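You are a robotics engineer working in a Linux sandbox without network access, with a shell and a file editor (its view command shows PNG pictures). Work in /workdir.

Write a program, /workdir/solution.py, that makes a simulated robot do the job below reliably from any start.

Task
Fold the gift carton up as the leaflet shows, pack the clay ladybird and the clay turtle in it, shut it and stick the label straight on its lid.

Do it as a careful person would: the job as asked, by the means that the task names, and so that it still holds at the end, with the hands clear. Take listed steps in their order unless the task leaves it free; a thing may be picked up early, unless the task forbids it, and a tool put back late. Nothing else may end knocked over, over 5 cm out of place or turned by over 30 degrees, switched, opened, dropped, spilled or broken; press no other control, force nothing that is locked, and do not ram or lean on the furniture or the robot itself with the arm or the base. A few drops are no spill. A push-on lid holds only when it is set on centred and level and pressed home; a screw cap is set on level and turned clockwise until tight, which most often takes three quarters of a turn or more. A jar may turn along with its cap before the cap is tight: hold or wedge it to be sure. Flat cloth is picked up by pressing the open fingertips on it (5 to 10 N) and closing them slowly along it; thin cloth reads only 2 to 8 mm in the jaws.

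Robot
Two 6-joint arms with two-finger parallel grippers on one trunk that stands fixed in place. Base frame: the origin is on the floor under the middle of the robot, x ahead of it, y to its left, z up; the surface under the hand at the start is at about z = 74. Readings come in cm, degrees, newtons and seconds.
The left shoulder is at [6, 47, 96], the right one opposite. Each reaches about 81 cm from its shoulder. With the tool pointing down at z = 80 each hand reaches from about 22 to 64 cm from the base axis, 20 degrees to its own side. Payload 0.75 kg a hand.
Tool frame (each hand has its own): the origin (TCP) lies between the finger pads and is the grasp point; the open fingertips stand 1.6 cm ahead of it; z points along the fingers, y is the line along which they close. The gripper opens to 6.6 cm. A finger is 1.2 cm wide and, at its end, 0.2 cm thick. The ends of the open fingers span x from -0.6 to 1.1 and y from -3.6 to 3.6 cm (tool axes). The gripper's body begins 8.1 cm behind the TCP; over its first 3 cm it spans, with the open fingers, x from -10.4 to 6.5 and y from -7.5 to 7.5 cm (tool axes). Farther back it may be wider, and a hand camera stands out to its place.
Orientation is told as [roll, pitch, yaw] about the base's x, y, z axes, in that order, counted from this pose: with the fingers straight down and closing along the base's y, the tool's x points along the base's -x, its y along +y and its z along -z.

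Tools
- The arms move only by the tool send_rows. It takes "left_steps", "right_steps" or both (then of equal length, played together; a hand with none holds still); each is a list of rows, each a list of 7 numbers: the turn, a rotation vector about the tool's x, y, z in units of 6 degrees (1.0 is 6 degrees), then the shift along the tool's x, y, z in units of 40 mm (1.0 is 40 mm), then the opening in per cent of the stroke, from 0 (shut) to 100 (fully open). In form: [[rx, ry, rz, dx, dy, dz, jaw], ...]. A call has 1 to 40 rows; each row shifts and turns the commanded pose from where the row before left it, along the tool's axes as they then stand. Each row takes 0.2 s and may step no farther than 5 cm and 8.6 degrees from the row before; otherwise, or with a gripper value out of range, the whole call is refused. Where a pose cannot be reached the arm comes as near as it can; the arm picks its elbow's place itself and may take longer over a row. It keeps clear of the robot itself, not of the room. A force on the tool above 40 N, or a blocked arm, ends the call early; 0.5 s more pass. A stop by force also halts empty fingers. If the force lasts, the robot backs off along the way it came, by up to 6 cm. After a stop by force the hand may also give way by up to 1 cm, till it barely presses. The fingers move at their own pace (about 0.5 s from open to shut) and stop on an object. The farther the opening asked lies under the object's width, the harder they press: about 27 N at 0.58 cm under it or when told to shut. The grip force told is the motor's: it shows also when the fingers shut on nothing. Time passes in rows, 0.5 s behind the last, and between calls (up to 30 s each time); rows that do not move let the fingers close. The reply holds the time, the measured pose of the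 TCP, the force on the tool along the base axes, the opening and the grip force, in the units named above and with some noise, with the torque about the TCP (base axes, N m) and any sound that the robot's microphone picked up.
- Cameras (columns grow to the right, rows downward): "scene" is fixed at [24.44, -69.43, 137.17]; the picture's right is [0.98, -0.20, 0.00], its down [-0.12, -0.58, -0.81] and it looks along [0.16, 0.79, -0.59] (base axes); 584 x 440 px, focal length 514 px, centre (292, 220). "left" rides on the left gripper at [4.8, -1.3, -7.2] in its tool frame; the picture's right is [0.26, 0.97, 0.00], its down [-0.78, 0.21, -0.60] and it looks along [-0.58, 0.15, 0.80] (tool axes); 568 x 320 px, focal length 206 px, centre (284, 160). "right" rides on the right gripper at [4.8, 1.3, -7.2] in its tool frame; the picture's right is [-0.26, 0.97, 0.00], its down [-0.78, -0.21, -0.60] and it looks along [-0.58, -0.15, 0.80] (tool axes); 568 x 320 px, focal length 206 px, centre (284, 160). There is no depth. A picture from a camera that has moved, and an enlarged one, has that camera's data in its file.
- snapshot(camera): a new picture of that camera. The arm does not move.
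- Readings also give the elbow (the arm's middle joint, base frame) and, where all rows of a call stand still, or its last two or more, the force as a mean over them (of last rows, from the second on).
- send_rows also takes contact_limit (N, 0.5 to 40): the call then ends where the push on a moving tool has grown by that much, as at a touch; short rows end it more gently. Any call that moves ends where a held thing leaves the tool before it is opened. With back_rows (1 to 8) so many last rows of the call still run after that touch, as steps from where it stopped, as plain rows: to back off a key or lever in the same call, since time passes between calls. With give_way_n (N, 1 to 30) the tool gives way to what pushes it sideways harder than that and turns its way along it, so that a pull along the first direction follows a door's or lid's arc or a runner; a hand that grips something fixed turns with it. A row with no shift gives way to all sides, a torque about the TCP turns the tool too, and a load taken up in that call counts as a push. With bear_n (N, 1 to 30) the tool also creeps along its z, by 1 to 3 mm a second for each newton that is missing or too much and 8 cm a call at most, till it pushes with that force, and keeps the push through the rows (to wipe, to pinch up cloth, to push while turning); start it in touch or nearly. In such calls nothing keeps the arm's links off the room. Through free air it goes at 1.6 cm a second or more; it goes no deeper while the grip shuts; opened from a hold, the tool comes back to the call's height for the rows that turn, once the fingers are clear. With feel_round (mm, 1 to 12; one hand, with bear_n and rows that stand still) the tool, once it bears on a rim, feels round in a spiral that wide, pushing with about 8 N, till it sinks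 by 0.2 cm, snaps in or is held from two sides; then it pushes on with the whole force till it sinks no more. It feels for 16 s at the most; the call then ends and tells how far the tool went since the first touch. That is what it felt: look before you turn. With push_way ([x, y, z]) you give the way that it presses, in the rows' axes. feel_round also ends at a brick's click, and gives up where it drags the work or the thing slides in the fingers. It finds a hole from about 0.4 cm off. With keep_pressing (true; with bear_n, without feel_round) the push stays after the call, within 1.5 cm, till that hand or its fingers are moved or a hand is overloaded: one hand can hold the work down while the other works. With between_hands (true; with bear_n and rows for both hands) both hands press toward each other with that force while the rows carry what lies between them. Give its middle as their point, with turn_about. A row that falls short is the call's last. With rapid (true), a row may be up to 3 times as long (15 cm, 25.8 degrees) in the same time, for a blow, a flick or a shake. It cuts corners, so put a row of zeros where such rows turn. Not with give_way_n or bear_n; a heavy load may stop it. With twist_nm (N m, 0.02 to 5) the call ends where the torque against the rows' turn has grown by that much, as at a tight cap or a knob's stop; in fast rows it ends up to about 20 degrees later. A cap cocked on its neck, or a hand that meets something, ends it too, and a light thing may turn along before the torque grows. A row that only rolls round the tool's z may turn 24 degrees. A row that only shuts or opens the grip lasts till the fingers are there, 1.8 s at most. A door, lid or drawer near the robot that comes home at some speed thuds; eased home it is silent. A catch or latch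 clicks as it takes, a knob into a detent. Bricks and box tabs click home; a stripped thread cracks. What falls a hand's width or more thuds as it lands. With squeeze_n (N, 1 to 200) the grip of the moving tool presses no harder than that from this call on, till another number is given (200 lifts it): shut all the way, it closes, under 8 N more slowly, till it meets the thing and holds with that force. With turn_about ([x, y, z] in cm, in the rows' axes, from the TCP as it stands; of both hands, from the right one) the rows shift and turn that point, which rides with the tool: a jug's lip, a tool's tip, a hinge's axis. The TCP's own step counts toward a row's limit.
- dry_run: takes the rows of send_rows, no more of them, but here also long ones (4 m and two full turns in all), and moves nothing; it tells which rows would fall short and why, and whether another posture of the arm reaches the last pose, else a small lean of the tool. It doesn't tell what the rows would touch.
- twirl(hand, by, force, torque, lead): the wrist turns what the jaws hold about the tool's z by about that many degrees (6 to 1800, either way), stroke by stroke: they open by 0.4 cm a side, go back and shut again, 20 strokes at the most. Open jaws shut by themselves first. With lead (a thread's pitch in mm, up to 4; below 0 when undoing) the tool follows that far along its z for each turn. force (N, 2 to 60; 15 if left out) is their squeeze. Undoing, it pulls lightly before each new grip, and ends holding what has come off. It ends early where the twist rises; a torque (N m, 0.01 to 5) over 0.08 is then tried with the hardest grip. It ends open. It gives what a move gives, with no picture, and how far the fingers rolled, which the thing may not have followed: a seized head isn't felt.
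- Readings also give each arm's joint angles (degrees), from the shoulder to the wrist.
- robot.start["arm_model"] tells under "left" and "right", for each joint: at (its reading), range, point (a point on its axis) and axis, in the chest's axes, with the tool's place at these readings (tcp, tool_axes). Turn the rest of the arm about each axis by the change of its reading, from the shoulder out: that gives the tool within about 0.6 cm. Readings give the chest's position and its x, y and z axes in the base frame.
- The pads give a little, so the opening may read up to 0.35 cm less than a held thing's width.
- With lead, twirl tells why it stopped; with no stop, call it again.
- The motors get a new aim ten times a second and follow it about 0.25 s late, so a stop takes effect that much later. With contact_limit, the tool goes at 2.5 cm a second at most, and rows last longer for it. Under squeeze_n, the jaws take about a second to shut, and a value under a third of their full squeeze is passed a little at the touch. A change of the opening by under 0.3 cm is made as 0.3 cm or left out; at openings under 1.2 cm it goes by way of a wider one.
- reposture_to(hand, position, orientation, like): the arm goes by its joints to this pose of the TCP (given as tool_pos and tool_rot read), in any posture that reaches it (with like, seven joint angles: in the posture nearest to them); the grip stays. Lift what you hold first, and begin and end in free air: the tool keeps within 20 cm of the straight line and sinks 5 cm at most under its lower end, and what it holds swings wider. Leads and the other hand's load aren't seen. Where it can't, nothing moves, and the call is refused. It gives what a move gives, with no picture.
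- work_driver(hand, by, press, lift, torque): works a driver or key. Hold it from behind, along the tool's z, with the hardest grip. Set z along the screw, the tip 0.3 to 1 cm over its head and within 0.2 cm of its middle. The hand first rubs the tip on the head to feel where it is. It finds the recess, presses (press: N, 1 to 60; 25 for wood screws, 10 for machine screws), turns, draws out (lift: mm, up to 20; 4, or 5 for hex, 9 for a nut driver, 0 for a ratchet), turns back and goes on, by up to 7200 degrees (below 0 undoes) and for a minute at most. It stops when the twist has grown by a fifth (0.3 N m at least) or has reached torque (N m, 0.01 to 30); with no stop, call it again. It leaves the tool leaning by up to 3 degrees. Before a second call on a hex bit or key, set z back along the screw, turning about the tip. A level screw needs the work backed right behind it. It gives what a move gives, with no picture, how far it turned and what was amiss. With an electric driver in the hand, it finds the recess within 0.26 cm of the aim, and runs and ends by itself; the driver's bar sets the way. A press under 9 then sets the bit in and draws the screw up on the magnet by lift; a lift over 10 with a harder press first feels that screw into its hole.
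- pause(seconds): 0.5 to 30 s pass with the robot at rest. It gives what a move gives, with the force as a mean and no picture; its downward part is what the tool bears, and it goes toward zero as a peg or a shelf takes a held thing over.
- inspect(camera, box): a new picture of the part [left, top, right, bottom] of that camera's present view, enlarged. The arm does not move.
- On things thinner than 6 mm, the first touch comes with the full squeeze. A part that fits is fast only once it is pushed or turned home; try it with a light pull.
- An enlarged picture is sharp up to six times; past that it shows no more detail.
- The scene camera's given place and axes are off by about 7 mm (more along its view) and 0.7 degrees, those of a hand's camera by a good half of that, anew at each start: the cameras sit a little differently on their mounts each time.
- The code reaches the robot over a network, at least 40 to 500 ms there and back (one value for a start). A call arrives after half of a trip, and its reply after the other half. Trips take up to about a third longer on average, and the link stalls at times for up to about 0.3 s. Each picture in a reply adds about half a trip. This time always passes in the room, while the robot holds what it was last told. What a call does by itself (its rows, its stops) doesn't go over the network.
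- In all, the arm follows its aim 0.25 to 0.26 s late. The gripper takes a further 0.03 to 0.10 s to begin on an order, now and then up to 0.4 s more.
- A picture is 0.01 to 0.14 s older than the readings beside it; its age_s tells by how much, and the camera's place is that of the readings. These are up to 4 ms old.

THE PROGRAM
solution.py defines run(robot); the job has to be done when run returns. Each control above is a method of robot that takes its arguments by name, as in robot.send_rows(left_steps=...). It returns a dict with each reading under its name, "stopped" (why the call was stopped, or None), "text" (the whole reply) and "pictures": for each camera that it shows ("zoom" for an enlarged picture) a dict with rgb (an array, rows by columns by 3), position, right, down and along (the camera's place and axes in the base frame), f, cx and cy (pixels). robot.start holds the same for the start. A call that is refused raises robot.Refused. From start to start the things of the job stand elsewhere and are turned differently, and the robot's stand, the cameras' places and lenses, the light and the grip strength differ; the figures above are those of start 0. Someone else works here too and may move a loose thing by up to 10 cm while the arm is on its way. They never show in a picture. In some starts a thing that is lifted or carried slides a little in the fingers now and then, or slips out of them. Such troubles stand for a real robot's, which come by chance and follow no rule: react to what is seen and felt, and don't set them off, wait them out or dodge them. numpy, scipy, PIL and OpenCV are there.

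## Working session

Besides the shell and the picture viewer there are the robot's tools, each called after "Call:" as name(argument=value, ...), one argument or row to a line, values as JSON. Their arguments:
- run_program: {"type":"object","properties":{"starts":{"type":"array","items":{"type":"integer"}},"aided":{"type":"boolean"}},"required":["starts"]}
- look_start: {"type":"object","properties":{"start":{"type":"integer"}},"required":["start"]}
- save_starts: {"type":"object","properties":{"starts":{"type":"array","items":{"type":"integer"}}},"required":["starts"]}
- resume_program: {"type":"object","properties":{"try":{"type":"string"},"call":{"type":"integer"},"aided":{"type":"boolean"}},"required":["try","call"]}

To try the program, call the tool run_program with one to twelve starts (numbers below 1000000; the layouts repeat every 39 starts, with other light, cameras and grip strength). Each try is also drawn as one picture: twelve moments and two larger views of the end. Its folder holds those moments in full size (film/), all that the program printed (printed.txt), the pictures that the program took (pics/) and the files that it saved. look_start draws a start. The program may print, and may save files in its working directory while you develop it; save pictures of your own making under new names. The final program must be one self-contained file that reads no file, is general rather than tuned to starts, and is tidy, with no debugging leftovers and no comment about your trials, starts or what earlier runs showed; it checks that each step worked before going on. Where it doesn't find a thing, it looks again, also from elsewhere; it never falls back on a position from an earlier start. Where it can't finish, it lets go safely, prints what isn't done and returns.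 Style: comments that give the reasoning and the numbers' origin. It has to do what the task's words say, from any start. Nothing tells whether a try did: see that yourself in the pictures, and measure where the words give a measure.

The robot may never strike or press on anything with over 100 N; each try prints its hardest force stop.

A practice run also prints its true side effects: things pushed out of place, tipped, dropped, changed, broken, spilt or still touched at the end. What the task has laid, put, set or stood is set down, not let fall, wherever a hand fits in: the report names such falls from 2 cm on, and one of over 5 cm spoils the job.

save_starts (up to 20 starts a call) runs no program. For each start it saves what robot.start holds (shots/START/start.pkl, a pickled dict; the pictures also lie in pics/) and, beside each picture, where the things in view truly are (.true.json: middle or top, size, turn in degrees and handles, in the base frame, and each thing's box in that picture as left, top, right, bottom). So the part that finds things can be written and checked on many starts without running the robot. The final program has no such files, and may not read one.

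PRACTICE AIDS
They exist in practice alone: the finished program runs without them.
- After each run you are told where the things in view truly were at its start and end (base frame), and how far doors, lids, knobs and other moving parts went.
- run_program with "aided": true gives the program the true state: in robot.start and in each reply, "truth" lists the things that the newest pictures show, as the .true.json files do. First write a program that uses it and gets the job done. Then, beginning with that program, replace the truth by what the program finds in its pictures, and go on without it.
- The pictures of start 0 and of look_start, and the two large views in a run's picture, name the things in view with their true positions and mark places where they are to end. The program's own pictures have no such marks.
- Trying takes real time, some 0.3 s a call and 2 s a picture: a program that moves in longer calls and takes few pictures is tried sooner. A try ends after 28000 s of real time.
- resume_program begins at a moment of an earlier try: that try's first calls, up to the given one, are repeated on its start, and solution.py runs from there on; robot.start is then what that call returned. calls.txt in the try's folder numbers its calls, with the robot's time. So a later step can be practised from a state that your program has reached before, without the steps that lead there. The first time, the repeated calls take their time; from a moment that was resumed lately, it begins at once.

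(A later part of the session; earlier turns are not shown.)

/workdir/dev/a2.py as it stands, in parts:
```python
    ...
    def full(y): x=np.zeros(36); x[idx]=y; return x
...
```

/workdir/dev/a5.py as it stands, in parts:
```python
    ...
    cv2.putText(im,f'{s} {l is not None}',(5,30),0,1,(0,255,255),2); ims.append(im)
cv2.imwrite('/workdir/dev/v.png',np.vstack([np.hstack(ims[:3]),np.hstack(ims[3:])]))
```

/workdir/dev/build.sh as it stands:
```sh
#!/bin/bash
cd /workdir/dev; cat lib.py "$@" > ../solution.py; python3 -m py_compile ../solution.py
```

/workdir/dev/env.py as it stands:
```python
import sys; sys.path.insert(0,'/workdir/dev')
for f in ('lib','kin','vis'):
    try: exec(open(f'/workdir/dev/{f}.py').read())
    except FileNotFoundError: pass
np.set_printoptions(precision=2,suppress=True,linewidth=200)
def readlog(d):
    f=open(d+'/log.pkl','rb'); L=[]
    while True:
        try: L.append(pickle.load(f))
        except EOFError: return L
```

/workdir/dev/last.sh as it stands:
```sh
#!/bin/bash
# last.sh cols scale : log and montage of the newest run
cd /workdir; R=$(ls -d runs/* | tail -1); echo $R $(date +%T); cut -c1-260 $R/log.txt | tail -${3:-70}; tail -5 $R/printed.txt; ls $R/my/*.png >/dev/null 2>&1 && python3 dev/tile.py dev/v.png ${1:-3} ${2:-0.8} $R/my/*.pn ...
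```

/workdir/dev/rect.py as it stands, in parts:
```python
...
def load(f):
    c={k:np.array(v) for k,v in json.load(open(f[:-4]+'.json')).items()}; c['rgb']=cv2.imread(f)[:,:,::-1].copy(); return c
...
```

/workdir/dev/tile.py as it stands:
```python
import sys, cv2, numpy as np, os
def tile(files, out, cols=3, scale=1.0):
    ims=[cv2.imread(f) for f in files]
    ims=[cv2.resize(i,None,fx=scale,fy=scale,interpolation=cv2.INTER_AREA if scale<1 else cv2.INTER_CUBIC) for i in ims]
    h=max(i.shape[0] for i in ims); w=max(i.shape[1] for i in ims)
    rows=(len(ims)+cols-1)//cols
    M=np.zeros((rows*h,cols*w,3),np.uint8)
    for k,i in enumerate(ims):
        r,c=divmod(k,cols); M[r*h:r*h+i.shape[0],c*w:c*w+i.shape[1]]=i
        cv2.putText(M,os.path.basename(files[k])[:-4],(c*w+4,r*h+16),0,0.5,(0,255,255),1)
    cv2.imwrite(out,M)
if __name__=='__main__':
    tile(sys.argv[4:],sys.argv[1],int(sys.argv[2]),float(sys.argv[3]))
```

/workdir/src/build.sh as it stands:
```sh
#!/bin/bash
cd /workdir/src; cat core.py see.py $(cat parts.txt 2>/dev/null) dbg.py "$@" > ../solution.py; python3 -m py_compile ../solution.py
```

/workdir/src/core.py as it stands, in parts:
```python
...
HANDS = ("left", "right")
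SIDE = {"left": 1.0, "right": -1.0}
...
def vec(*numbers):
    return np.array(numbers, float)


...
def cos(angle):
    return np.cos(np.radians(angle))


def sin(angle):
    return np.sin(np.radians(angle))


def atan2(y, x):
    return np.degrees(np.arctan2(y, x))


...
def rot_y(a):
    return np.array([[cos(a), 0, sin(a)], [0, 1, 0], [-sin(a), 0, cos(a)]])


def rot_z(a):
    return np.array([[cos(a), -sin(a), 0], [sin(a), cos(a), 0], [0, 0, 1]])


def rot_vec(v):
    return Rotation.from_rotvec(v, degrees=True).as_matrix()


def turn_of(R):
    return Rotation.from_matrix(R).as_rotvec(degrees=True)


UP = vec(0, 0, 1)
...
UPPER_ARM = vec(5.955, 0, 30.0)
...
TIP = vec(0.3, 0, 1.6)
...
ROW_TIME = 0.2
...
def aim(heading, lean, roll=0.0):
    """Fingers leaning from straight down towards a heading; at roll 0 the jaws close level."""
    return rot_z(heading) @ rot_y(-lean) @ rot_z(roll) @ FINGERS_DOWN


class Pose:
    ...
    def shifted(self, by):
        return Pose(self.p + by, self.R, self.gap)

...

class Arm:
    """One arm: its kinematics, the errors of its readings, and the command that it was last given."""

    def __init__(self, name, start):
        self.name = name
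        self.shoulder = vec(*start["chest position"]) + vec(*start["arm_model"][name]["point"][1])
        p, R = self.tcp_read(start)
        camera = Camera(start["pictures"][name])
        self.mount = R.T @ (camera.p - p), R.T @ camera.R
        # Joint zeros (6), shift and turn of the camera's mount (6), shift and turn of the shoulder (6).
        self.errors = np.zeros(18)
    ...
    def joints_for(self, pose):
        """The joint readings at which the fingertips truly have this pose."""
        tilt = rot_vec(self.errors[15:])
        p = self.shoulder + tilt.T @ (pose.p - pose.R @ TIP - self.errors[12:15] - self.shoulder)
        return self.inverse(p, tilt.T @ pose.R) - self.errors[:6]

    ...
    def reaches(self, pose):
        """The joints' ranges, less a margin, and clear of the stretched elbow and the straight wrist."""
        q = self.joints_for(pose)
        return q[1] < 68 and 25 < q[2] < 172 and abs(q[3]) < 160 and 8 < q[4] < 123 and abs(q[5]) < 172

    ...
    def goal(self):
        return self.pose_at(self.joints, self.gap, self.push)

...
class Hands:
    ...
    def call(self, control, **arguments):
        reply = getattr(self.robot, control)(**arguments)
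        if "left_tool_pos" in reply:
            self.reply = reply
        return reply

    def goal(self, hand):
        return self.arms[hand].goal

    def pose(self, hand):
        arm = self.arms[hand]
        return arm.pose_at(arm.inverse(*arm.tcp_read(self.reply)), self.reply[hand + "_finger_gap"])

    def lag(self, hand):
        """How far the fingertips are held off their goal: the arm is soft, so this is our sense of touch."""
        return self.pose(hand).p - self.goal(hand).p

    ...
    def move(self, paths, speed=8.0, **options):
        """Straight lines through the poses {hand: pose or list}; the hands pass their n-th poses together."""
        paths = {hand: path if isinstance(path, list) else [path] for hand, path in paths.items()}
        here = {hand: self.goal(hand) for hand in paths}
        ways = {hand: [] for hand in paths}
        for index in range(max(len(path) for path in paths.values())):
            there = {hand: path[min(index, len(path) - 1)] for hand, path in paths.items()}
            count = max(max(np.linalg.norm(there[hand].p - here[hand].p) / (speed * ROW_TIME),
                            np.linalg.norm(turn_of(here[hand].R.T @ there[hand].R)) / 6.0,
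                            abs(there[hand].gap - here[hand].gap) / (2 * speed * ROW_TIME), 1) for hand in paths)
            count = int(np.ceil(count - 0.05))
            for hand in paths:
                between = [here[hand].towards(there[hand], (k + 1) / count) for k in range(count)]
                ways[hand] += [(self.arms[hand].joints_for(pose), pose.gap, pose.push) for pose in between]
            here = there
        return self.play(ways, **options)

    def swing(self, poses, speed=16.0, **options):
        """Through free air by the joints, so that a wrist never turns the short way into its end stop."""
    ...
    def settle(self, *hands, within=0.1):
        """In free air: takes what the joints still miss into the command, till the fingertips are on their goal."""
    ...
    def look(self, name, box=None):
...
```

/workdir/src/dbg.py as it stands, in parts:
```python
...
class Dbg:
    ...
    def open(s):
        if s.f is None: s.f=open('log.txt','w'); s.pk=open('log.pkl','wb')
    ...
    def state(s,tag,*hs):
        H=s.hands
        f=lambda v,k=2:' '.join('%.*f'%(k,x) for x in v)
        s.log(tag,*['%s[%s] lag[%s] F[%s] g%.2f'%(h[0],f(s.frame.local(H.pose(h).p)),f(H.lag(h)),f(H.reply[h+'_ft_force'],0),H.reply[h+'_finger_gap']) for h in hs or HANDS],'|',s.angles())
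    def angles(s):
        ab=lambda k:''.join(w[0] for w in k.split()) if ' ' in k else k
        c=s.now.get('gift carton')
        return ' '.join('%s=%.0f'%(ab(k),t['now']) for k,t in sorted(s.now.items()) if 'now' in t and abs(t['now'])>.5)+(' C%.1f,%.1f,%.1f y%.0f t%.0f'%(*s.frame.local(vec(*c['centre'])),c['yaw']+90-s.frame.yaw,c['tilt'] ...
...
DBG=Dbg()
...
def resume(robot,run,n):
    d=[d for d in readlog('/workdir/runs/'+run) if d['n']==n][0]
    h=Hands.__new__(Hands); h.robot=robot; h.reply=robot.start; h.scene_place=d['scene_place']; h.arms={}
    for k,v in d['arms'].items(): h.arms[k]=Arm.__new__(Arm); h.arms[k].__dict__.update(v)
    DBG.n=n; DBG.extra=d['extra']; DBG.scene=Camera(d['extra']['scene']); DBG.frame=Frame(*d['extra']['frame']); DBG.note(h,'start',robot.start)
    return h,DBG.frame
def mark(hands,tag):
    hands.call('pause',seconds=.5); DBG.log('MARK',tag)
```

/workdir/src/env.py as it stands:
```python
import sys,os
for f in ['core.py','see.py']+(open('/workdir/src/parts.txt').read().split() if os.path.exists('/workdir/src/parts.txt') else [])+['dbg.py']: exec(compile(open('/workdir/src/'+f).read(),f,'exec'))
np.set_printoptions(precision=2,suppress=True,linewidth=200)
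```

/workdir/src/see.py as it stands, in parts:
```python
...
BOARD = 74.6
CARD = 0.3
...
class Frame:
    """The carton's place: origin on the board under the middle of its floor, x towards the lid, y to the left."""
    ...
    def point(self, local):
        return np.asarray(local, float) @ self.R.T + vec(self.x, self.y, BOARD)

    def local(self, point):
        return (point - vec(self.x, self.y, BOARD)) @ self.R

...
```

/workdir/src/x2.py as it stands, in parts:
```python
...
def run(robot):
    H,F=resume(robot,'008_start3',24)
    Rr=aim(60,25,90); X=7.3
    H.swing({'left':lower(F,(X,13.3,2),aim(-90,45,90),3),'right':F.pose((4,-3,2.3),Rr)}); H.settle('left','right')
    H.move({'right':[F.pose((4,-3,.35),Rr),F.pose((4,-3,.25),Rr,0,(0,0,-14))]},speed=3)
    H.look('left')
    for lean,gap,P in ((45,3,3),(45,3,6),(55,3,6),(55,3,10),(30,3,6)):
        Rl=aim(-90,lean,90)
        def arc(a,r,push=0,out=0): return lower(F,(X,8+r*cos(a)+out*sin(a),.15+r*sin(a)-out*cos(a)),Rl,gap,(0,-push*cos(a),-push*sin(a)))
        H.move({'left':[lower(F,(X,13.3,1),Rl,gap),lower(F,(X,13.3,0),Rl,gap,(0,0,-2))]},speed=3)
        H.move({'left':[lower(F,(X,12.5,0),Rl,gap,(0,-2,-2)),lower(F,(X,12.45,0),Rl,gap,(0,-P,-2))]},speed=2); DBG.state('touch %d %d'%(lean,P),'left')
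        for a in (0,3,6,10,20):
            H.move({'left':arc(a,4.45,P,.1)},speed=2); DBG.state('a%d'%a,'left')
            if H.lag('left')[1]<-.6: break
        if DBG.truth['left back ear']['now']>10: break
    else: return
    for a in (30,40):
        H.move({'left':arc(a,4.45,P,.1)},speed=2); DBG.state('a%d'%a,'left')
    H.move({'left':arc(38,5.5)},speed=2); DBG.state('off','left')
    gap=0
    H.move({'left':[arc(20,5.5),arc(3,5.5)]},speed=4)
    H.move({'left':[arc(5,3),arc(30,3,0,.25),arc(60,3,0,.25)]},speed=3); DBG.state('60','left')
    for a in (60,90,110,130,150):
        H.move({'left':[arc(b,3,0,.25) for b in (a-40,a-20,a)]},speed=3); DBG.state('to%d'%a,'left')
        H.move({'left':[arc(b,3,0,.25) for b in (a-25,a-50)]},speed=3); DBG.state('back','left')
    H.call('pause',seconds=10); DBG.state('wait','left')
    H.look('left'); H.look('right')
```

```bash
cd /workdir && dev/last.sh
```

```text
runs/014_start3 08:57:59
54 now l[7.25 11.36 4.67] lag[-0.05 -0.05 -0.18] F[8 -4 -8] g2.89 | lbe=10 C-0.0,-0.2,0.1 y-1 t0
55 !! ['stopped in row 15 (left hand): the force on the tool passed its limit at 41 N (the readings are from after the stop); the commanded pose is now the measured one']
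55 under l[8.12 13.04 0.99] lag[0.13 0.02 0.29] F[3 -3 1] g0.00 | lbe=10 C-0.0,-0.2,0.1 y-1 t0
56 to30 l[7.77 11.71 1.47] lag[0.78 1.24 -0.04] F[8 4 -6] g0.04 | lbe=16 C0.1,-0.3,0.1 y-2 t0
57 back l[7.58 11.44 0.92] lag[0.58 0.70 0.42] F[-8 7 12] g0.00 | lbe=8 C-0.0,-0.7,0.1 y-1 t0
58 to50 l[6.51 9.78 2.46] lag[-0.49 -0.08 0.09] F[-2 0 -8] g0.00 | lbe=10 C-0.1,-0.9,0.1 y-1 t0
59 back l[6.84 10.80 0.94] lag[-0.15 0.06 0.43] F[-8 4 9] g0.00 | lbe=7 C-0.1,-0.9,0.1 y-1 t0
60 to70 l[6.39 8.89 2.89] lag[-0.61 -0.11 -0.08] F[-0 1 -7] g0.00 | lbe=8 C-0.1,-0.9,0.1 y-1 t0
61 back l[6.88 10.83 0.90] lag[-0.12 0.09 0.40] F[-9 3 10] g0.00 | lbe=7 C-0.1,-0.9,0.1 y-1 t0
62 to90 l[6.37 7.85 3.22] lag[-0.63 -0.13 -0.01] F[-3 2 1] g0.00 | lbe=8 C-0.1,-0.9,0.1 y-1 t0
63 back l[6.89 10.58 1.70] lag[-0.11 0.12 0.18] F[1 -2 3] g0.00 | lbe=8 C-0.1,-0.9,0.1 y-1 t0
64 to110 l[6.35 6.78 3.28] lag[-0.65 -0.16 0.15] F[-6 5 4] g0.00 | lbe=8 C-0.1,-0.9,0.1 y-1 t0
65 back l[6.84 9.95 2.50] lag[-0.16 0.09 0.13] F[2 -2 5] g0.00 | lbe=8 C-0.1,-0.9,0.1 y-1 t0
66 to130 l[6.36 5.98 2.72] lag[-0.65 -0.03 0.03] F[-6 5 5] g0.00 | lbe=8 C-0.1,-0.9,0.1 y-1 t0
67 back l[6.72 9.19 2.89] lag[-0.28 0.19 -0.08] F[7 -4 -8] g0.00 | lbe=8 C-0.1,-0.9,0.1 y-1 t0
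68 to150 l[6.45 5.36 1.92] lag[-0.55 0.09 -0.03] F[-5 5 5] g0.00 | lbe=8 C-0.1,-0.9,0.1 y-1 t0
69 back l[6.65 8.20 2.96] lag[-0.35 0.21 -0.27] F[8 -6 -8] g0.00 | lbe=8 C-0.1,-0.9,0.1 y-1 t0
70 to170 l[6.61 5.09 0.86] lag[-0.39 0.26 -0.14] F[-6 6 7] g0.00 | lbe=8 C-0.1,-0.9,0.1 y-1 t0
71 back l[6.54 7.07 2.91] lag[-0.46 0.13 -0.23] F[6 -6 -8] g0.00 | lbe=8 C-0.1,-0.9,0.1 y-1 t0
72 wait l[6.49 7.09 3.24] lag[-0.51 0.14 0.10] F[1 -2 -4] g0.00 | lbe=8 C-0.1,-0.9,0.1 y-1 t0
```

```bash
cd /workdir && cat > src/x3.py <<'E'
def lower(F,p,R,gap,push=(0,0,0)):
    y=R[:,1]*np.sign(R[2,1]); return F.pose(vec(*p)+y*(gap/2+.1),R,gap,push)
def run(robot):
    H,F=resume(robot,'012_start3',53)
    X=7.0; Rl=aim(-90,55,90); gap=4
    def arc(a,r,push=0,out=0): return lower(F,(X,7.8+r*cos(a)+out*sin(a),.15+r*sin(a)-out*cos(a)),Rl,gap if a<20 else 0,(0,-push*sin(a),push*cos(a)))
    H.look('left'); DBG.state('now','left')
    H.move({'left':[lower(F,(X,13.5,2.3),Rl,4),lower(F,(X,13.5,0.3),Rl,4),lower(F,(X,13.5,0),Rl,4,(0,0,-2)),lower(F,(X,11.3,0),Rl,4,(0,0,-2))]},speed=3); DBG.state('under','left')
    last=10
    for top in (30,50,70,90,110,130,150,170):
        H.move({'left':[arc(b,3,1,.25) for b in range(last,top+1,20)]},speed=4); DBG.state('to%d'%top,'left')
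        last=max(10,top-60)
        H.move({'left':[arc(b,3,0,.25) for b in range(top-20,last-1,-20)]},speed=4); DBG.state('back','left')
    H.call('pause',seconds=20); DBG.state('wait','left')
    H.look('left')
E
src/build.sh x3.py
```

```text
(no output)
```

Call:
resume_program(
  try="runs/012_start3",
  call=53,
  aided=true,
)

```text
start 3: the program ran to its end; ended at 161 s after 20 calls; force stops 0; side effects: gift is still touched; gift left back ear is still touched; picture: runs/015_start3/film.png
truly, at the start (base frame, cm): gift carton middle [33.5, 0.1, 74.7], turned -90.0 degrees; clay ladybird middle [50.1, 21.9, 75.5], turned -81.0 degrees; gift carton inside top [33.9, 0.1, 74.9], turned -90.0 degrees; clay turtle middle [49.0, 34.8, 75.5], turned -90.0 degrees; label middle [43.9, -32.0, 82.1], turned -90.0 degrees; gift carton right outer wall middle [33.4, -11.2, 74.7], turned to 0.0 degrees (shut 90.0, open 0.0); gift carton right wall top middle [33.4, -14.5, 74.7], turned to -0.0 degrees (shut 90.0, open 0.0); gift carton right inner wall middle [33.4, -17.7, 74.7], turned to -0.0 degrees (shut 90.0, open 0.0); gift carton right front ear middle [25.7, -10.0, 74.7], turned to -0.0 degrees (shut 90.0, open 0.0); gift carton right back ear middle [41.1, -10.1, 74.7], turned to 0.0 degrees (shut 90.0, open 0.0); gift carton front wall middle [25.7, 0.1, 74.7], turned to 0.0 degrees (shut 90.0, open 0.0); gift carton back wall middle [41.4, 0.0, 74.7], turned to -0.0 degrees (shut 90.0, open 0.0); blue craft board middle [41.0, 0.0, 74.3], turned -90.0 degrees; gift carton left inner wall middle [33.6, 17.8, 74.7], turned to -0.0 degrees (shut 90.0, open 0.0); gift carton right lid wing middle [49.0, -9.3, 74.7], turned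 to 0.0 degrees (shut 90.0, open 0.0); gift carton left wall top middle [33.5, 14.6, 74.7], turned to -0.0 degrees (shut 90.0, open 0.0)
truly, at the end (base frame, cm): gift carton middle [33.9, -0.9, 74.8], turned -92.0 degrees; clay ladybird middle [50.1, 21.9, 75.5], turned -81.0 degrees; gift carton inside top [34.3, -1.0, 75.0], turned -92.0 degrees; clay turtle middle [49.0, 34.8, 75.5], turned -90.0 degrees; label middle [43.9, -32.0, 82.1], turned -90.0 degrees; gift carton left back ear middle [41.9, 8.4, 76.3], turned to 43.0 degrees (shut 90.0, open 0.0); gift carton back wall middle [41.8, -1.2, 74.8], turned to -0.0 degrees (shut 90.0, open 0.0); blue craft board middle [41.0, 0.0, 74.3], turned -90.0 degrees; gift carton left outer wall middle [34.2, 10.4, 74.9], turned to 0.1 degrees (shut 90.0, open 0.0); gift carton right back ear middle [41.3, -11.3, 74.8], turned to 0.6 degrees (shut 90.0, open 0.0); gift carton left wall top middle [34.3, 13.6, 74.9], turned to -0.0 degrees (shut 90.0, open 0.0); gift carton left lid wing middle [49.7, 7.9, 74.9], turned to 0.1 degrees (shut 90.0, open 0.0); gift carton right outer wall middle [33.6, -12.2, 74.8], turned to 0.6 degrees (shut 90.0, open 0.0); gift carton left inner wall middle [34.4, 16.8, 75.0], turned to -0.0 degrees (shut 90.0, open 0.0); gift carton front wall middle [26.1, -0.7, 74.8], turned to 0.0 degrees (shut 90.0, open 0.0); gift carton right wall top middle [33.5, -15.5, 74.8], turned to -0.0 degrees (shut 90.0, open 0.0)
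truly, parts that move: gift carton right outer wall turns from 90 (shut) to 0 (open) degrees: 0 at the start, 0 to 0.9 on the way, 0.6 at the end; gift carton right wall top turns from 90 (shut) to 0 (open) degrees: -0 at the start, -0 to -0 on the way, -0 at the end; gift carton right inner wall turns from 90 (shut) to 0 (open) degrees: -0 at the start, -0 to -0 on the way, -0 at the end; gift carton right front ear turns from 90 (shut) to 0 (open) degrees: -0 at the start, -0 to -0 on the way, -0 at the end; gift carton right back ear turns from 90 (shut) to 0 (open) degrees: 0 at the start, 0 to 0.6 on the way, 0.6 at the end; gift carton front wall turns from 90 (shut) to 0 (open) degrees: 0 at the start, 0 to 0 on the way, 0 at the end; gift carton back wall turns from 90 (shut) to 0 (open) degrees: -0 at the start, -0 to 2 on the way, -0 at the end; gift carton left inner wall turns from 90 (shut) to 0 (open) degrees: -0 at the start, -0 to -0 on the way, -0 at the end
```

```bash
cd /workdir && dev/last.sh
```

```text
runs/015_start3 09:01:11
54 now l[7.25 11.36 4.67] lag[-0.05 -0.05 -0.18] F[8 -4 -8] g2.89 | lbe=10 C-0.0,-0.2,0.1 y-1 t0
55 under l[7.69 11.13 1.71] lag[0.70 1.03 -0.01] F[-6 6 8] g4.00 | lbe=10 C-0.0,-0.2,0.1 y-1 t0
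56 to30 l[6.97 10.07 1.78] lag[-0.04 -0.40 0.26] F[-0 -4 2] g0.18 | lbe=35 C-0.0,-0.2,0.1 y-1 t0
57 back l[6.90 9.57 2.01] lag[-0.10 -0.02 -0.14] F[-0 -1 -8] g3.96 | lbe=16 C-0.0,-0.2,0.1 y-1 t0
58 to50 l[6.88 9.91 1.77] lag[-0.12 0.05 -0.60] F[2 -1 -13] g0.18 | lbe=36 C-0.0,-0.2,0.1 y-1 t0
59 back l[6.91 9.53 2.03] lag[-0.09 -0.07 -0.12] F[-1 1 -7] g4.00 | lbe=18 C-0.0,-0.2,0.1 y-1 t0
60 to70 l[6.96 9.88 1.85] lag[-0.03 0.87 -1.12] F[-1 7 -9] g0.22 | lbe=38 C-0.1,-0.2,0.1 y-1 t0
61 back l[6.95 9.52 2.05] lag[-0.05 -0.07 -0.10] F[-2 1 -7] g3.96 | lbe=18 C-0.1,-0.2,0.1 y0 t0
62 to90 l[7.53 9.67 2.02] lag[0.55 1.68 -1.21] F[-5 14 -2] g0.26 | lbe=40 C0.1,-0.2,0.1 y-2 t0
63 back l[6.95 10.08 1.75] lag[-0.06 -0.39 0.23] F[2 -6 2] g0.18 | lbe=35 rbe=1 row=1 C-0.1,-0.3,0.1 y0 t0
64 to110 l[8.30 9.11 2.34] lag[1.32 2.15 -0.80] F[-9 18 3] g0.41 | bw=2 lbe=46 rbe=1 row=1 C0.5,-0.3,0.1 y-4 t0
65 back l[7.03 9.91 1.92] lag[0.03 0.04 -0.45] F[4 -4 -4] g0.22 | lbe=37 rbe=1 row=1 C-0.1,-0.4,0.2 y0 t0
66 to130 l[9.06 8.74 2.12] lag[2.08 2.71 -0.57] F[-8 21 6] g0.37 | lbe=43 rbe=1 row=1 C0.9,-0.5,0.1 y-6 t0
67 back l[7.14 9.59 1.92] lag[0.14 0.58 -1.04] F[12 -7 -16] g0.22 | lbe=39 rbe=1 row=1 C-0.0,-0.6,0.2 y0 t0
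68 to150 l[9.80 8.41 1.81] lag[2.83 3.12 -0.13] F[-9 24 12] g0.30 | lbe=38 rbe=1 row=1 C1.2,-0.7,0.1 y-8 t0
69 back l[7.58 9.17 1.91] lag[0.59 1.17 -1.33] F[12 -4 -18] g0.22 | lbe=40 rbe=1 row=1 C0.3,-0.8,0.1 y-1 t0
70 to170 l[10.28 8.00 1.61] lag[3.31 3.15 0.61] F[-11 27 20] g0.30 | lbe=35 rbe=1 row=1 C1.4,-0.9,0.1 y-9 t0
71 back l[8.14 8.69 1.85] lag[1.15 1.73 -1.29] F[13 -3 -19] g0.26 | lbe=40 rbe=1 row=1 C0.5,-1.0,0.1 y-3 t0
72 wait l[7.88 8.75 2.12] lag[0.90 1.79 -1.02] F[5 3 -13] g0.30 | lbe=43 rbe=1 row=1 C0.4,-0.9,0.2 y-2 t0
```

```bash
cd /workdir
cat > src/carton.py <<'E'

# ---------------------------------------------------------------------------------------------
# The carton as stiff panels on creases
# ---------------------------------------------------------------------------------------------

class Panel:
    """A panel of the flat blank: the panel that carries it, its crease and its outline."""

    def __init__(self, parent, out, crease, corners):
        self.parent = parent
        self.out = vec(*out, 0)
        self.axis = np.cross(self.out, UP)
        self.pivot = crease * self.out + CARD / 2 * UP
        corners = np.array(corners, float)
        if cv2.contourArea(corners.astype(np.float32), oriented=True) < 0:
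            corners = corners[::-1]
        self.corners = np.c_[corners, np.full(len(corners), CARD / 2)]


def make_panels():
    def about_x(half):
        return half + [(x, -y) for x, y in half[::-1] if y]

    def about_y(half):
        return half + [(-x, y) for x, y in half[::-1]]

    ear = [(5.1, 8.0), (5.17, 12.05), (5.6, 12.48), (8.95, 12.48), (10.42, 10.05), (10.55, 8.0)]
    wing = [(10.95, 7.2), (11.2, 8.2), (11.55, 9.0), (12.05, 9.7), (12.85, 10.55), (15.0, 12.22), (17.9, 12.22),
            (19.7, 7.2)]
    panels = {
        "floor": Panel(None, (1, 0), 0, about_x([(-4.9, 8.3), (4.9, 8.3)])),
        "front": Panel("floor", (-1, 0), 4.9,
                       about_x([(-4.9, 8.1), (-10.7, 8.1), (-10.7, 1.08), (-9.96, 0.75), (-9.65, 0)])),
        "back": Panel("floor", (1, 0), 4.9, about_x([(4.9, 8.1), (10.8, 8.1)])),
        "lid": Panel("back", (1, 0), 10.8, about_x([(10.8, 7.3), (20.3, 7.3)])),
        "tuck": Panel("lid", (1, 0), 20.3,
                      about_x([(20.3, 6.8), (23.5, 6.8), (24.2, 6.65), (24.93, 6.15), (25.43, 5.4), (25.6, 4.7)]))}
    for side, s in SIDE.items():
        for name, parent, crease, corners in (
                ("front ear", "front", 8.0, [(-x, y) for x, y in ear]),
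                ("back ear", "back", 8.0, ear),
                ("wing", "lid", 7.2, wing),
                ("outer", "floor", 8.3, about_y([(5.0, 8.3), (5.0, 14.2)])),
                ("rim", side + " outer", 14.2, about_y([(4.58, 14.2), (4.56, 14.87)])),
                ("inner", side + " rim", 14.87, about_y([(4.56, 14.87), (4.25, 20.62), (1.05, 20.62), (0.8, 20.95)]))):
            panels[side + " " + name] = Panel(parent, (0, s), crease, [(x, s * y) for x, y in corners])
    return panels


PANELS = make_panels()


class Carton:
    """Where the carton stands and how far each crease is folded."""

    def __init__(self, frame, angles=None):
        self.frame = frame
        self.angles = {**dict.fromkeys(PANELS, 0.0), **(angles or {})}

    def folded(self, angles):
        return Carton(self.frame, {**self.angles, **angles})

    def place(self, name):
        """(R, t) that take a point of the flat blank to where its panel now holds it, in the carton's frame."""
        panel = PANELS[name]
        if panel.parent is None:
            return np.eye(3), np.zeros(3)
        R, t = self.place(panel.parent)
        fold = rot_vec(panel.axis * self.angles[name])
        return R @ fold, t + R @ (panel.pivot - fold @ panel.pivot)

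    def spot(self, name, x, y, off=0.0):
        """A point of a panel, so far off its middle plane towards the carton's inside."""
        R, t = self.place(name)
        return R @ vec(x, y, CARD / 2 + off) + t
E
echo carton.py > src/parts.txt
cat > src/geo.py <<'E'
# offline clearance checker
from env import *
from scipy.spatial import ConvexHull
import itertools
def box(x,y,z): return np.array(list(itertools.product(x,y,z)),float)
def parts(hand,gap):
    P={}
    for s,n in ((1,'f+'),(-1,'f-')):
        g=gap/2
        P[n]=np.array([(x,s*(g+y),1.6) for x in(-.2,.8) for y in(0,.2)]+[(x,s*(g+y),-4.4) for x in(-2.6,2.9) for y in(.3,2.5)]+[(x,s*(g+y),-8.1) for x in(-2.6,2.9) for y in(.3,2.7)])
    P['rail']=box((-2.6,2.6),(-7.5,7.5),(-8.1,-10))
    yc=-1.3*SIDE[hand]
    P['cam']=box((2.6,6.5),(yc-1,yc+1),(-7.2,-9.2))
    P['d405']=np.r_[box((-10.4,),(-2.1,2.1),(-9.5,)),box((-11,),(-2.1,2.1),(-12,)),box((-2,),(-2.1,2.1),(-11,-14)),box((-6.3,),(-2.1,2.1),(-11,-14))]
    P['wrist']=box((-3,3),(-3,3),(-10,-22))
    return P
def cloud(V,step=.5):
    h=ConvexHull(V); out=[V]
    for s in h.simplices:
        for a,b in ((0,1),(1,2),(0,2)):
            n=int(np.linalg.norm(V[s[a]]-V[s[b]])/step)+2; out.append(np.linspace(V[s[a]],V[s[b]],n))
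    return np.concatenate(out)
def sd(V,pts):
    e=ConvexHull(V).equations; return (pts@e[:,:3].T+e[:,3]).max(1).min()
def panel_cloud(name,step=.4):
    c=PANELS[name].corners; out=[np.linspace(a,b,int(np.linalg.norm(a-b)/step)+2) for a,b in zip(c,np.roll(c,-1,0))]
    g=[(x,y,.15) for x in np.arange(c[:,0].min(),c[:,0].max(),.7) for y in np.arange(c[:,1].min(),c[:,1].max(),.7) if cv2.pointPolygonTest(c[:,:2].astype(np.float32),(x,y),False)>0]
    return np.concatenate(out+[np.array(g).reshape(-1,3)])
PC={n:panel_cloud(n) for n in PANELS}
START=pickle.load(open('/workdir/shots/3/start.pkl','rb')); ARMS={h:Arm(h,START) for h in HANDS}
def world(hand,pose):
    W={n:(V-TIP)@pose.R.T+pose.p for n,V in parts(hand,pose.gap).items()}
    a=ARMS[hand]; q=a.joints_for(pose); up=rot_z(q[0])@rot_y(q[1]); fo=up@rot_y(q[2]); el=a.shoulder+up@UPPER_ARM
    W['fore']=box((-2.5,2.5),(-3,3),(0,30))@fo.T+el
    return W
def room(C0):
    return {'stand':box((0,18),(-70,70),(74,83.3)),'feeder':box((C0[0]+9.2,C0[0]+21),(C0[1]-38,C0[1]-26),(74,82.1)),'label':box((C0[0]+6.7,C0[0]+10),(C0[1]-34.5,C0[1]-29.5),(82,82.2))}
def check(poses,K,C0=None,lim=1.0):
    W={h:world(h,p) for h,p in poses.items()}; out=[]
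    env=room(C0 if C0 is not None else (K.frame.x,K.frame.y))
    pcs={n:K.frame.point(PC[n]@K.place(n)[0].T+K.place(n)[1]) for n in PANELS}
    for h,w in W.items():
        if not ARMS[h].reaches(poses[h]): out.append('%s UNREACH %s'%(h[0],np.round(ARMS[h].joints_for(poses[h]))))
        for n,V in w.items():
            d=V[:,2].min()-BOARD
            if d<lim and n[0]!='f': out.append('%s.%s/board %.1f'%(h[0],n,d))
            cl=cloud(V)
            for m,U in env.items():
                d=min(sd(U,cl),sd(V,cloud(U,1.)))
                if d<lim: out.append('%s.%s/%s %.1f'%(h[0],n,m,d))
            for m,pc in pcs.items():
                d=sd(V,pc)-.15
                if d<(lim if n[:2] not in('f+','f-') else .3): out.append('%s.%s/%s %.1f'%(h[0],n,m,d))
            if h=='left' and 'right' in W:
                for m,U in W['right'].items():
                    if np.linalg.norm(U.mean(0)-V.mean(0))<30:
                        d=min(sd(U,cl),sd(V,cloud(U)))
                        if d<lim+.5: out.append('l.%s/r.%s %.1f'%(n,m,d))
    return out
def draw(poses,K,C0=None,text='',S=9,size=380):
    ims=[]; F=K.frame
    for A in (np.array([[0,-1,0],[-1,0,0]]),np.array([[0,-1,0],[0,0,-1]]),np.array([[1,0,0],[0,0,-1]])):
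        top=A[1,2]==0; im=np.full((size if top else 260,size,3),255,np.uint8)
        pr=lambda P:np.round(F.local(P)@A.T*S+(size/2,size/2+30 if top else 245)).astype(np.int32)
        for m,U in room(C0 if C0 is not None else (F.x,F.y)).items(): cv2.polylines(im,[cv2.convexHull(pr(U))],True,(170,170,170))
        for n,p in PANELS.items():
            R,t=K.place(n); cv2.polylines(im,[pr(F.point(p.corners@R.T+t))],True,(160,60,230),1,cv2.LINE_AA)
        for h,p in poses.items():
            for V in world(h,p).values(): cv2.polylines(im,[cv2.convexHull(pr(V))],True,(200,60,0) if h=='left' else (0,130,0),1,cv2.LINE_AA)
        ims.append(im)
    im=np.vstack(ims); cv2.putText(im,text,(3,14),0,.5,(0,0,0)); im[:,-1]=0; return im
def show(items,C0=None):
    for t,p,K in items: print(t,check(p,K,C0))
    cv2.imwrite('/workdir/dev/v.png',np.hstack([draw(p,K,C0,t) for t,p,K in items[:4]]))
E
cd src && cat > /tmp/a.py <<'E'
import sys; sys.path.insert(0,'/workdir/src')
from geo import *
F=Frame(33.5,0,0); K=Carton(F)
it=[]
for a in (0,45,110):
    k=K.folded({'front':a}); R=aim(-90,15,0)
    it.append(('f%d'%a,{'left':F.pose(k.spot('front',-10.7,3)+vec(1,0,0),R,2),'right':F.pose((3,-2,.3),aim(70,35,0))},k))
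    print(ARMS['left'].joints_for(it[-1][1]['left']),ARMS['right'].joints_for(it[-1][1]['right']))
show(it)
E
python3 /tmp/a.py
```

```text
[-65.3   34.47 101.86 -12.28  30.57  34.56] [ 51.9   38.67 101.26  58.31  12.09 -72.73]
[-63.26  30.24  99.44 -11.06  37.38  34.77] [ 51.9   38.67 101.26  58.31  12.09 -72.73]
[-56.54  33.34  90.44 -11.8   44.24  41.07] [ 51.9   38.67 101.26  58.31  12.09 -72.73]
f0 ['l.f+/front -0.2', 'l.f-/front -0.1', 'l.rail/stand 0.2', 'r.f+/floor -0.1', 'r.f-/floor -0.1']
f45 ['l.f-/front -0.1', 'r.f+/floor -0.1', 'r.f-/floor -0.1']
f110 ['l.f+/r.d405 1.2', 'l.f-/front -0.1', 'l.rail/r.d405 1.4', 'l.d405/r.d405 1.0', 'r.f+/floor -0.1', 'r.f-/floor -0.1', 'r.rail/front 0.9', 'r.rail/right front ear 0.9', 'r.cam/right front ear 0.3']
```

View /workdir/dev/v.png

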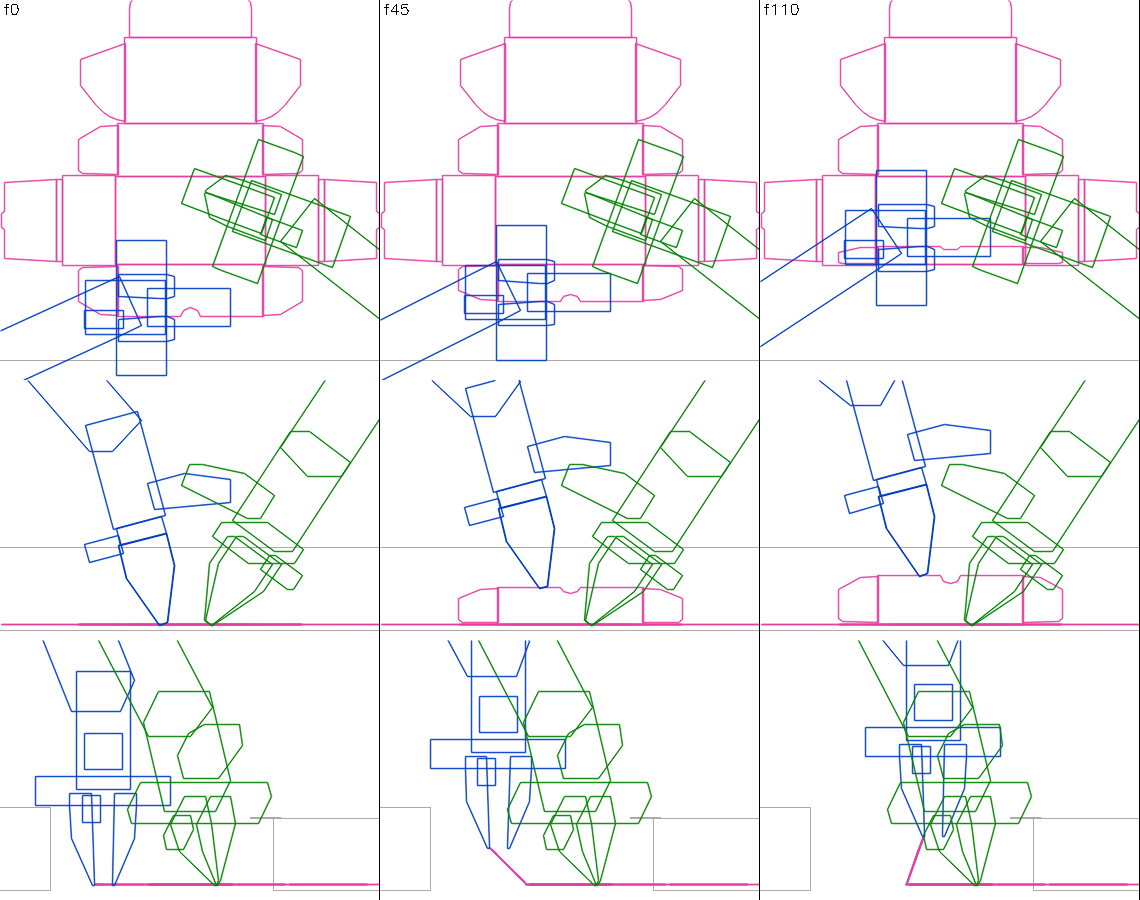

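```bash
cd /workdir && cat >> src/dbg.py <<'E'
def true_frame():
    t=DBG.truth; c=t['gift carton']
    ys=[atan2(v['axis'][1],v['axis'][0]) for k,v in DBG.now.items() if k in('front wall','back wall','lid','left outer wall','right outer wall')]
    return Frame(c['centre'][0],c['centre'][1],np.mean([(y+45)%90-45 for y in ys]+[c['yaw']+90]))
def finger(F,p,R,gap,side,push=(0,0,0)):
    y=R[:,1]*np.sign(R[:,1]@vec(*side)); return F.pose(vec(*p)-y*gap/2,R,gap,push)
E
cat > src/x4.py <<'E'
def run(robot):
    H,F=resume(robot,'008_start3',24)
    R={'left':aim(-70,15,0),'right':aim(70,15,0)}
    P=lambda z,d=(0,0),f=0:{h:F.pose((d[0],SIDE[h]*12+d[1],z),R[h],0,(0,0,-f)) for h in HANDS}
    H.swing(P(2)); H.settle(*HANDS); H.look('scene')
    H.move(P(.4),speed=3); H.move(P(.4,f=8)); DBG.state('pressed')
    H.move(P(.4,(3,-6),8),speed=4); DBG.state('dragged')
    H.move({h:H.pose(h) for h in HANDS},speed=4); H.move({h:H.goal(h).shifted(2*UP) for h in HANDS}); DBG.state('up')
    F=DBG.frame=true_frame(); DBG.extra['frame']=(F.x,F.y,F.yaw); K=Carton(F)
    Rl=rot_y(-8)@aim(-90,10,0); Rr=aim(75,30,0); Y=5; gap=4
    def edge(a,push,out=0,down=0):
        k=K.folded({'front':a}); return finger(F,k.spot('front',-10.7-out,Y,-.1),Rl,gap,(-1,0,0),(push*cos(a),0,-push*sin(a)-down))
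    H.move({'left':edge(0,0,1).shifted(2*UP),'right':F.pose((1,-6.5,2),Rr)}); H.settle(*HANDS)
    H.move({'right':[F.pose((1,-6.5,.55),Rr),F.pose((1,-6.5,.55),Rr,0,(0,0,-20))]},speed=3)
    H.look('left'); mark(H,'held')
    for push in (2,4,6,9):
        H.move({'left':[edge(0,0,1).shifted(UP),edge(0,0,.5,0),edge(0,0,0,1),edge(0,push,0,1)]},speed=2); DBG.state('touch %d'%push,'left')
        for a in (0,5,10,15,20,30):
            H.move({'left':edge(a,push)},speed=2); DBG.state('a%d'%a,'left')
            if H.lag('left')[0]>.9: break
        if DBG.truth['front wall']['now']>15: break
        H.move({'left':H.pose('left').shifted(2*UP)})
    else: return
    for a in (45,60,75,90,105):
        H.move({'left':edge(a,push)},speed=2); DBG.state('a%d'%a,'left')
    H.move({'left':[edge(90,push),edge(88,0,1)]},speed=2); DBG.state('off','left')
    H.look('left'); H.call('pause',seconds=20); DBG.state('wait','left')
E
src/build.sh x4.py
```

```text
(no output)
```

Call:
resume_program(
  try="runs/008_start3",
  call=24,
  aided=true,
)

```text
start 3: the program crashed; ended at 109 s after 30 calls; force stops 0; side effects: gift is still touched; picture: runs/016_start3/film.png
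truly, at the start (base frame, cm): gift carton middle [33.5, 0.1, 74.7], turned -90.0 degrees; clay ladybird middle [50.1, 21.9, 75.5], turned -81.0 degrees; gift carton inside top [33.9, 0.1, 74.9], turned -90.0 degrees; clay turtle middle [49.0, 34.8, 75.5], turned -90.0 degrees; label middle [43.9, -32.0, 82.1], turned -90.0 degrees; gift carton right outer wall middle [33.4, -11.2, 74.7], turned to 0.0 degrees (shut 90.0, open 0.0); gift carton right wall top middle [33.4, -14.5, 74.7], turned to -0.0 degrees (shut 90.0, open 0.0); gift carton right inner wall middle [33.4, -17.7, 74.7], turned to -0.0 degrees (shut 90.0, open 0.0); gift carton right front ear middle [25.7, -10.0, 74.7], turned to -0.0 degrees (shut 90.0, open 0.0); gift carton right back ear middle [41.1, -10.1, 74.7], turned to 0.0 degrees (shut 90.0, open 0.0); gift carton front wall middle [25.7, 0.1, 74.7], turned to 0.0 degrees (shut 90.0, open 0.0); gift carton back wall middle [41.4, 0.0, 74.7], turned to -0.0 degrees (shut 90.0, open 0.0); blue craft board middle [41.0, 0.0, 74.3], turned -90.0 degrees; gift carton left inner wall middle [33.6, 17.8, 74.7], turned to -0.0 degrees (shut 90.0, open 0.0); gift carton right lid wing middle [49.0, -9.3, 74.7], turned to 0.0 degrees (shut 90.0, open 0.0); gift carton left wall top middle [33.5, 14.6, 74.7], turned to -0.0 degrees (shut 90.0, open 0.0)
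truly, at the end (base frame, cm): gift carton middle [37.4, -4.9, 74.7], turned -99.0 degrees; clay ladybird middle [50.1, 21.9, 75.5], turned -81.0 degrees; clay turtle middle [49.0, 34.8, 75.5], turned -90.0 degrees; label middle [43.9, -32.0, 82.1], turned -90.0 degrees; gift carton right outer wall middle [35.6, -16.0, 74.8], turned to 0.1 degrees (shut 90.0, open 0.0); gift carton left front ear middle [31.4, 6.3, 74.8], turned to 0.0 degrees (shut 90.0, open 0.0); gift carton front wall middle [29.7, -3.7, 74.7], turned to 0.0 degrees (shut 90.0, open 0.0); gift carton right wall top middle [35.1, -19.3, 74.8], turned to 0.1 degrees (shut 90.0, open 0.0); gift carton right back ear middle [43.4, -16.1, 74.7], turned to 0.0 degrees (shut 90.0, open 0.0); gift carton right front ear middle [28.2, -13.7, 74.7], turned to 0.0 degrees (shut 90.0, open 0.0); gift carton back wall middle [45.2, -6.1, 74.7], turned to 0.0 degrees (shut 90.0, open 0.0); gift carton right inner wall middle [34.6, -22.4, 74.8], turned to -0.0 degrees (shut 90.0, open 0.0); gift carton left outer wall middle [39.2, 6.3, 74.8], turned to 0.1 degrees (shut 90.0, open 0.0); blue craft board middle [41.0, 0.0, 74.3], turned -90.0 degrees; gift carton right lid wing middle [51.2, -16.6, 74.8], turned to 0.0 degrees (shut 90.0, open 0.0); gift carton left inner wall middle [40.2, 12.7, 74.8], turned to -0.0 degrees (shut 90.0, open 0.0)
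truly, parts that move: gift carton right outer wall turns from 90 (shut) to 0 (open) degrees: 0 at the start, 0 to 0.1 on the way, 0.1 at the end; gift carton right wall top turns from 90 (shut) to 0 (open) degrees: -0 at the start, -0 to 0.1 on the way, 0.1 at the end; gift carton right inner wall turns from 90 (shut) to 0 (open) degrees: -0 at the start, -0 to -0 on the way, -0 at the end; gift carton right front ear turns from 90 (shut) to 0 (open) degrees: -0 at the start, -0 to -0 on the way, 0 at the end; gift carton right back ear turns from 90 (shut) to 0 (open) degrees: 0 at the start, 0 to 0 on the way, 0 at the end; gift carton front wall turns from 90 (shut) to 0 (open) degrees: 0 at the start, 0 to 4.5 on the way, 0 at the end; gift carton back wall turns from 90 (shut) to 0 (open) degrees: -0 at the start, -0 to -0 on the way, 0 at the end; gift carton left inner wall turns from 90 (shut) to 0 (open) degrees: -0 at the start, -0 to -0 on the way, -0 at the end
Traceback (most recent call last):
  File "solution.py", line 718, in run
    H.move({'left':[edge(0,0,1).shifted(UP),edge(0,0,.5,0),edge(0,0,0,1),edge(0,push,0,1)]},speed=2); DBG.state('touch %d'%push,'left')
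    ~~~~~~^^^^^^^^^^^^^^^^^^^^^^^^^^^^^^^^^^^^^^^^^^^^^^^^^^^^^^^^^^^^^^^^^^^^^^^^^^^^^^^^^^^^^^^^^^
  File "solution.py", line 263, in move
    return self.play(ways, **options)
           ~~~~~~~~~^^^^^^^^^^^^^^^^^
  File "solution.py", line 241, in play
    reply = self.call("send_rows", **rows, **options)
  File "solution.py", line 679, in _logged
    r=_call(self,control,**kw); DBG.n+=1; DBG.note(self,control,r); return r
  File "solution.py", line 220, in call
    reply = getattr(self.robot, control)(**arguments)
Refused: row 15 steps farther than a row can; nothing moved
```

```bash
cd /workdir && dev/last.sh
```

```text
runs/016_start3 09:05:02
31 pressed l[-0.23 12.12 0.34] lag[-0.23 0.12 -0.06] F[-0 -2 6] g0.00 r[0.01 -11.98 0.33] lag[0.01 0.02 -0.07] F[-2 -2 10] g0.00 |  C-0.0,0.1,0.1 y0 t0
32 dragged l[3.03 7.06 0.34] lag[0.04 1.06 -0.06] F[-8 13 16] g0.00 r[2.51 -17.58 0.35] lag[-0.49 0.42 -0.05] F[4 7 0] g0.00 |  C2.7,-4.7,0.1 y-2 t0
34 up l[2.86 7.28 2.07] lag[-0.18 0.22 -0.27] F[0 -1 -7] g0.00 r[2.79 -17.46 2.34] lag[0.29 0.12 -0.00] F[3 3 -7] g0.00 |  C2.7,-4.7,0.1 y-2 t0
39 MARK held
40 touch 2 l[-8.65 5.07 0.42] lag[0.07 0.07 0.09] F[-8 8 2] g4.11 |  C0.0,0.0,0.1 y-0 t0
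41 a0 l[-8.63 5.09 0.42] lag[0.09 0.08 0.09] F[-8 9 4] g4.11 |  C0.0,0.0,0.1 y-0 t0
42 a5 l[-8.63 5.12 0.51] lag[0.08 0.12 -0.32] F[-1 -7 -9] g4.11 | fw=1 C0.1,0.0,0.1 y-0 t0
43 a10 l[-8.59 5.12 0.90] lag[0.06 0.12 -0.44] F[-2 -4 -10] g4.07 | fw=4 C0.1,0.0,0.1 y-0 t0
44 a15 l[-7.22 5.73 1.61] lag[1.35 0.69 -0.22] F[0 0 -7] g4.00 | fw=1 C0.1,0.0,0.1 y-0 t0
46 touch 4 l[-8.13 5.42 0.40] lag[0.60 0.40 0.07] F[-8 7 5] g4.14 |  C0.4,-0.1,0.1 y-2 t0
47 a0 l[-8.06 5.44 0.40] lag[0.67 0.42 0.07] F[-10 10 3] g4.14 |  C0.4,-0.1,0.1 y-2 t0
48 a5 l[-7.99 5.37 0.48] lag[0.73 0.35 -0.35] F[-5 0 -8] g4.11 |  C0.5,-0.1,0.1 y-2 t0
49 a10 l[-5.84 6.22 1.19] lag[2.85 1.13 -0.15] F[1 -1 -8] g4.00 |  C0.5,-0.1,0.1 y-2 t0
51 touch 6 l[-6.79 5.92 0.53] lag[1.96 0.86 0.20] F[-8 3 5] g4.14 |  C1.2,-0.2,0.1 y-7 t0
52 a0 l[-6.70 5.84 0.58] lag[2.05 0.77 0.26] F[-10 9 4] g4.14 |  C1.2,-0.2,0.1 y-7 t0
    return self._answer()
           ~~~~~~~~~~~~^^
Refused: row 15 steps farther than a row can; nothing moved
```

```bash
cd /workdir && python3 - <<'E'
s=open('src/core.py').read()
old=s[s.index("            count = max(max(np.linalg.norm(there[hand].p"):s.index("            for hand in paths:\n                between")]
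s=s.replace(old,"            count = max(here[hand].rows_to(there[hand], speed) for hand in paths)\n")
s=s.replace('''

class Arm:''','''
    def rows_to(self, other, speed):
        """A row may go 5 cm and 8.6 degrees; a sideways newton winds the command up by about 1 cm and 2 degrees."""
        push = np.linalg.norm((other.push - self.push) * vec(1, 1, 0.25))
        return int(np.ceil(max(np.linalg.norm(other.p - self.p) / (speed * ROW_TIME),
                               (np.linalg.norm(turn_of(self.R.T @ other.R)) + 2.5 * push) / 6.0,
                               abs(other.gap - self.gap) / (2 * speed * ROW_TIME), 1) - 0.05))


class Arm:''',1)
open('src/core.py','w').write(s)
E
cat > src/x4.py <<'E'
def run(robot):
    H,F=resume(robot,'016_start3',34); H.look('scene')
    F=DBG.frame=true_frame(); DBG.extra['frame']=(F.x,F.y,F.yaw); K=Carton(F)
    Rl=rot_y(-8)@aim(-90,0,0); Rr=aim(70,35,0); Y=2.5; gap=4
    def edge(a,push,out=0,down=0):
        k=K.folded({'front':a}); return finger(F,k.spot('front',-10.7-out,Y,-.1),Rl,gap,(-1,0,0),(push*cos(a),0,-push*sin(a)-down))
    H.move({'left':edge(0,0,1).shifted(2*UP),'right':F.pose((3,-.5,2),Rr)}); H.settle(*HANDS)
    H.move({'right':[F.pose((3,-.5,.55),Rr),F.pose((3,-.5,.55),Rr,0,(0,0,-25))]},speed=3)
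    H.look('left'); DBG.state('held'); mark(H,'held')
    for push in (4,7,10,14):
        H.move({'left':[edge(0,0,1).shifted(UP),edge(0,0,.5,0),edge(0,0,0,1),edge(0,push,0,1)]},speed=2); DBG.state('touch %d'%push,'left')
        for a in (0,5,10,15,20,25,30):
            H.move({'left':edge(a,push)},speed=2); DBG.state('a%d'%a,'left')
            if H.lag('left')[0]>1.5: break
        if DBG.truth['front wall']['now']>15: break
        H.move({'left':H.pose('left').shifted(2*UP)})
    else: return
    for a in (45,60,75,90,105):
        H.move({'left':edge(a,push)},speed=2); DBG.state('a%d'%a,'left')
    H.move({'left':[edge(90,push),edge(88,0,1)]},speed=2); DBG.state('off','left')
    H.look('left'); H.call('pause',seconds=20); DBG.state('wait','left')
E
src/build.sh x4.py
```

```text
(no output)
```

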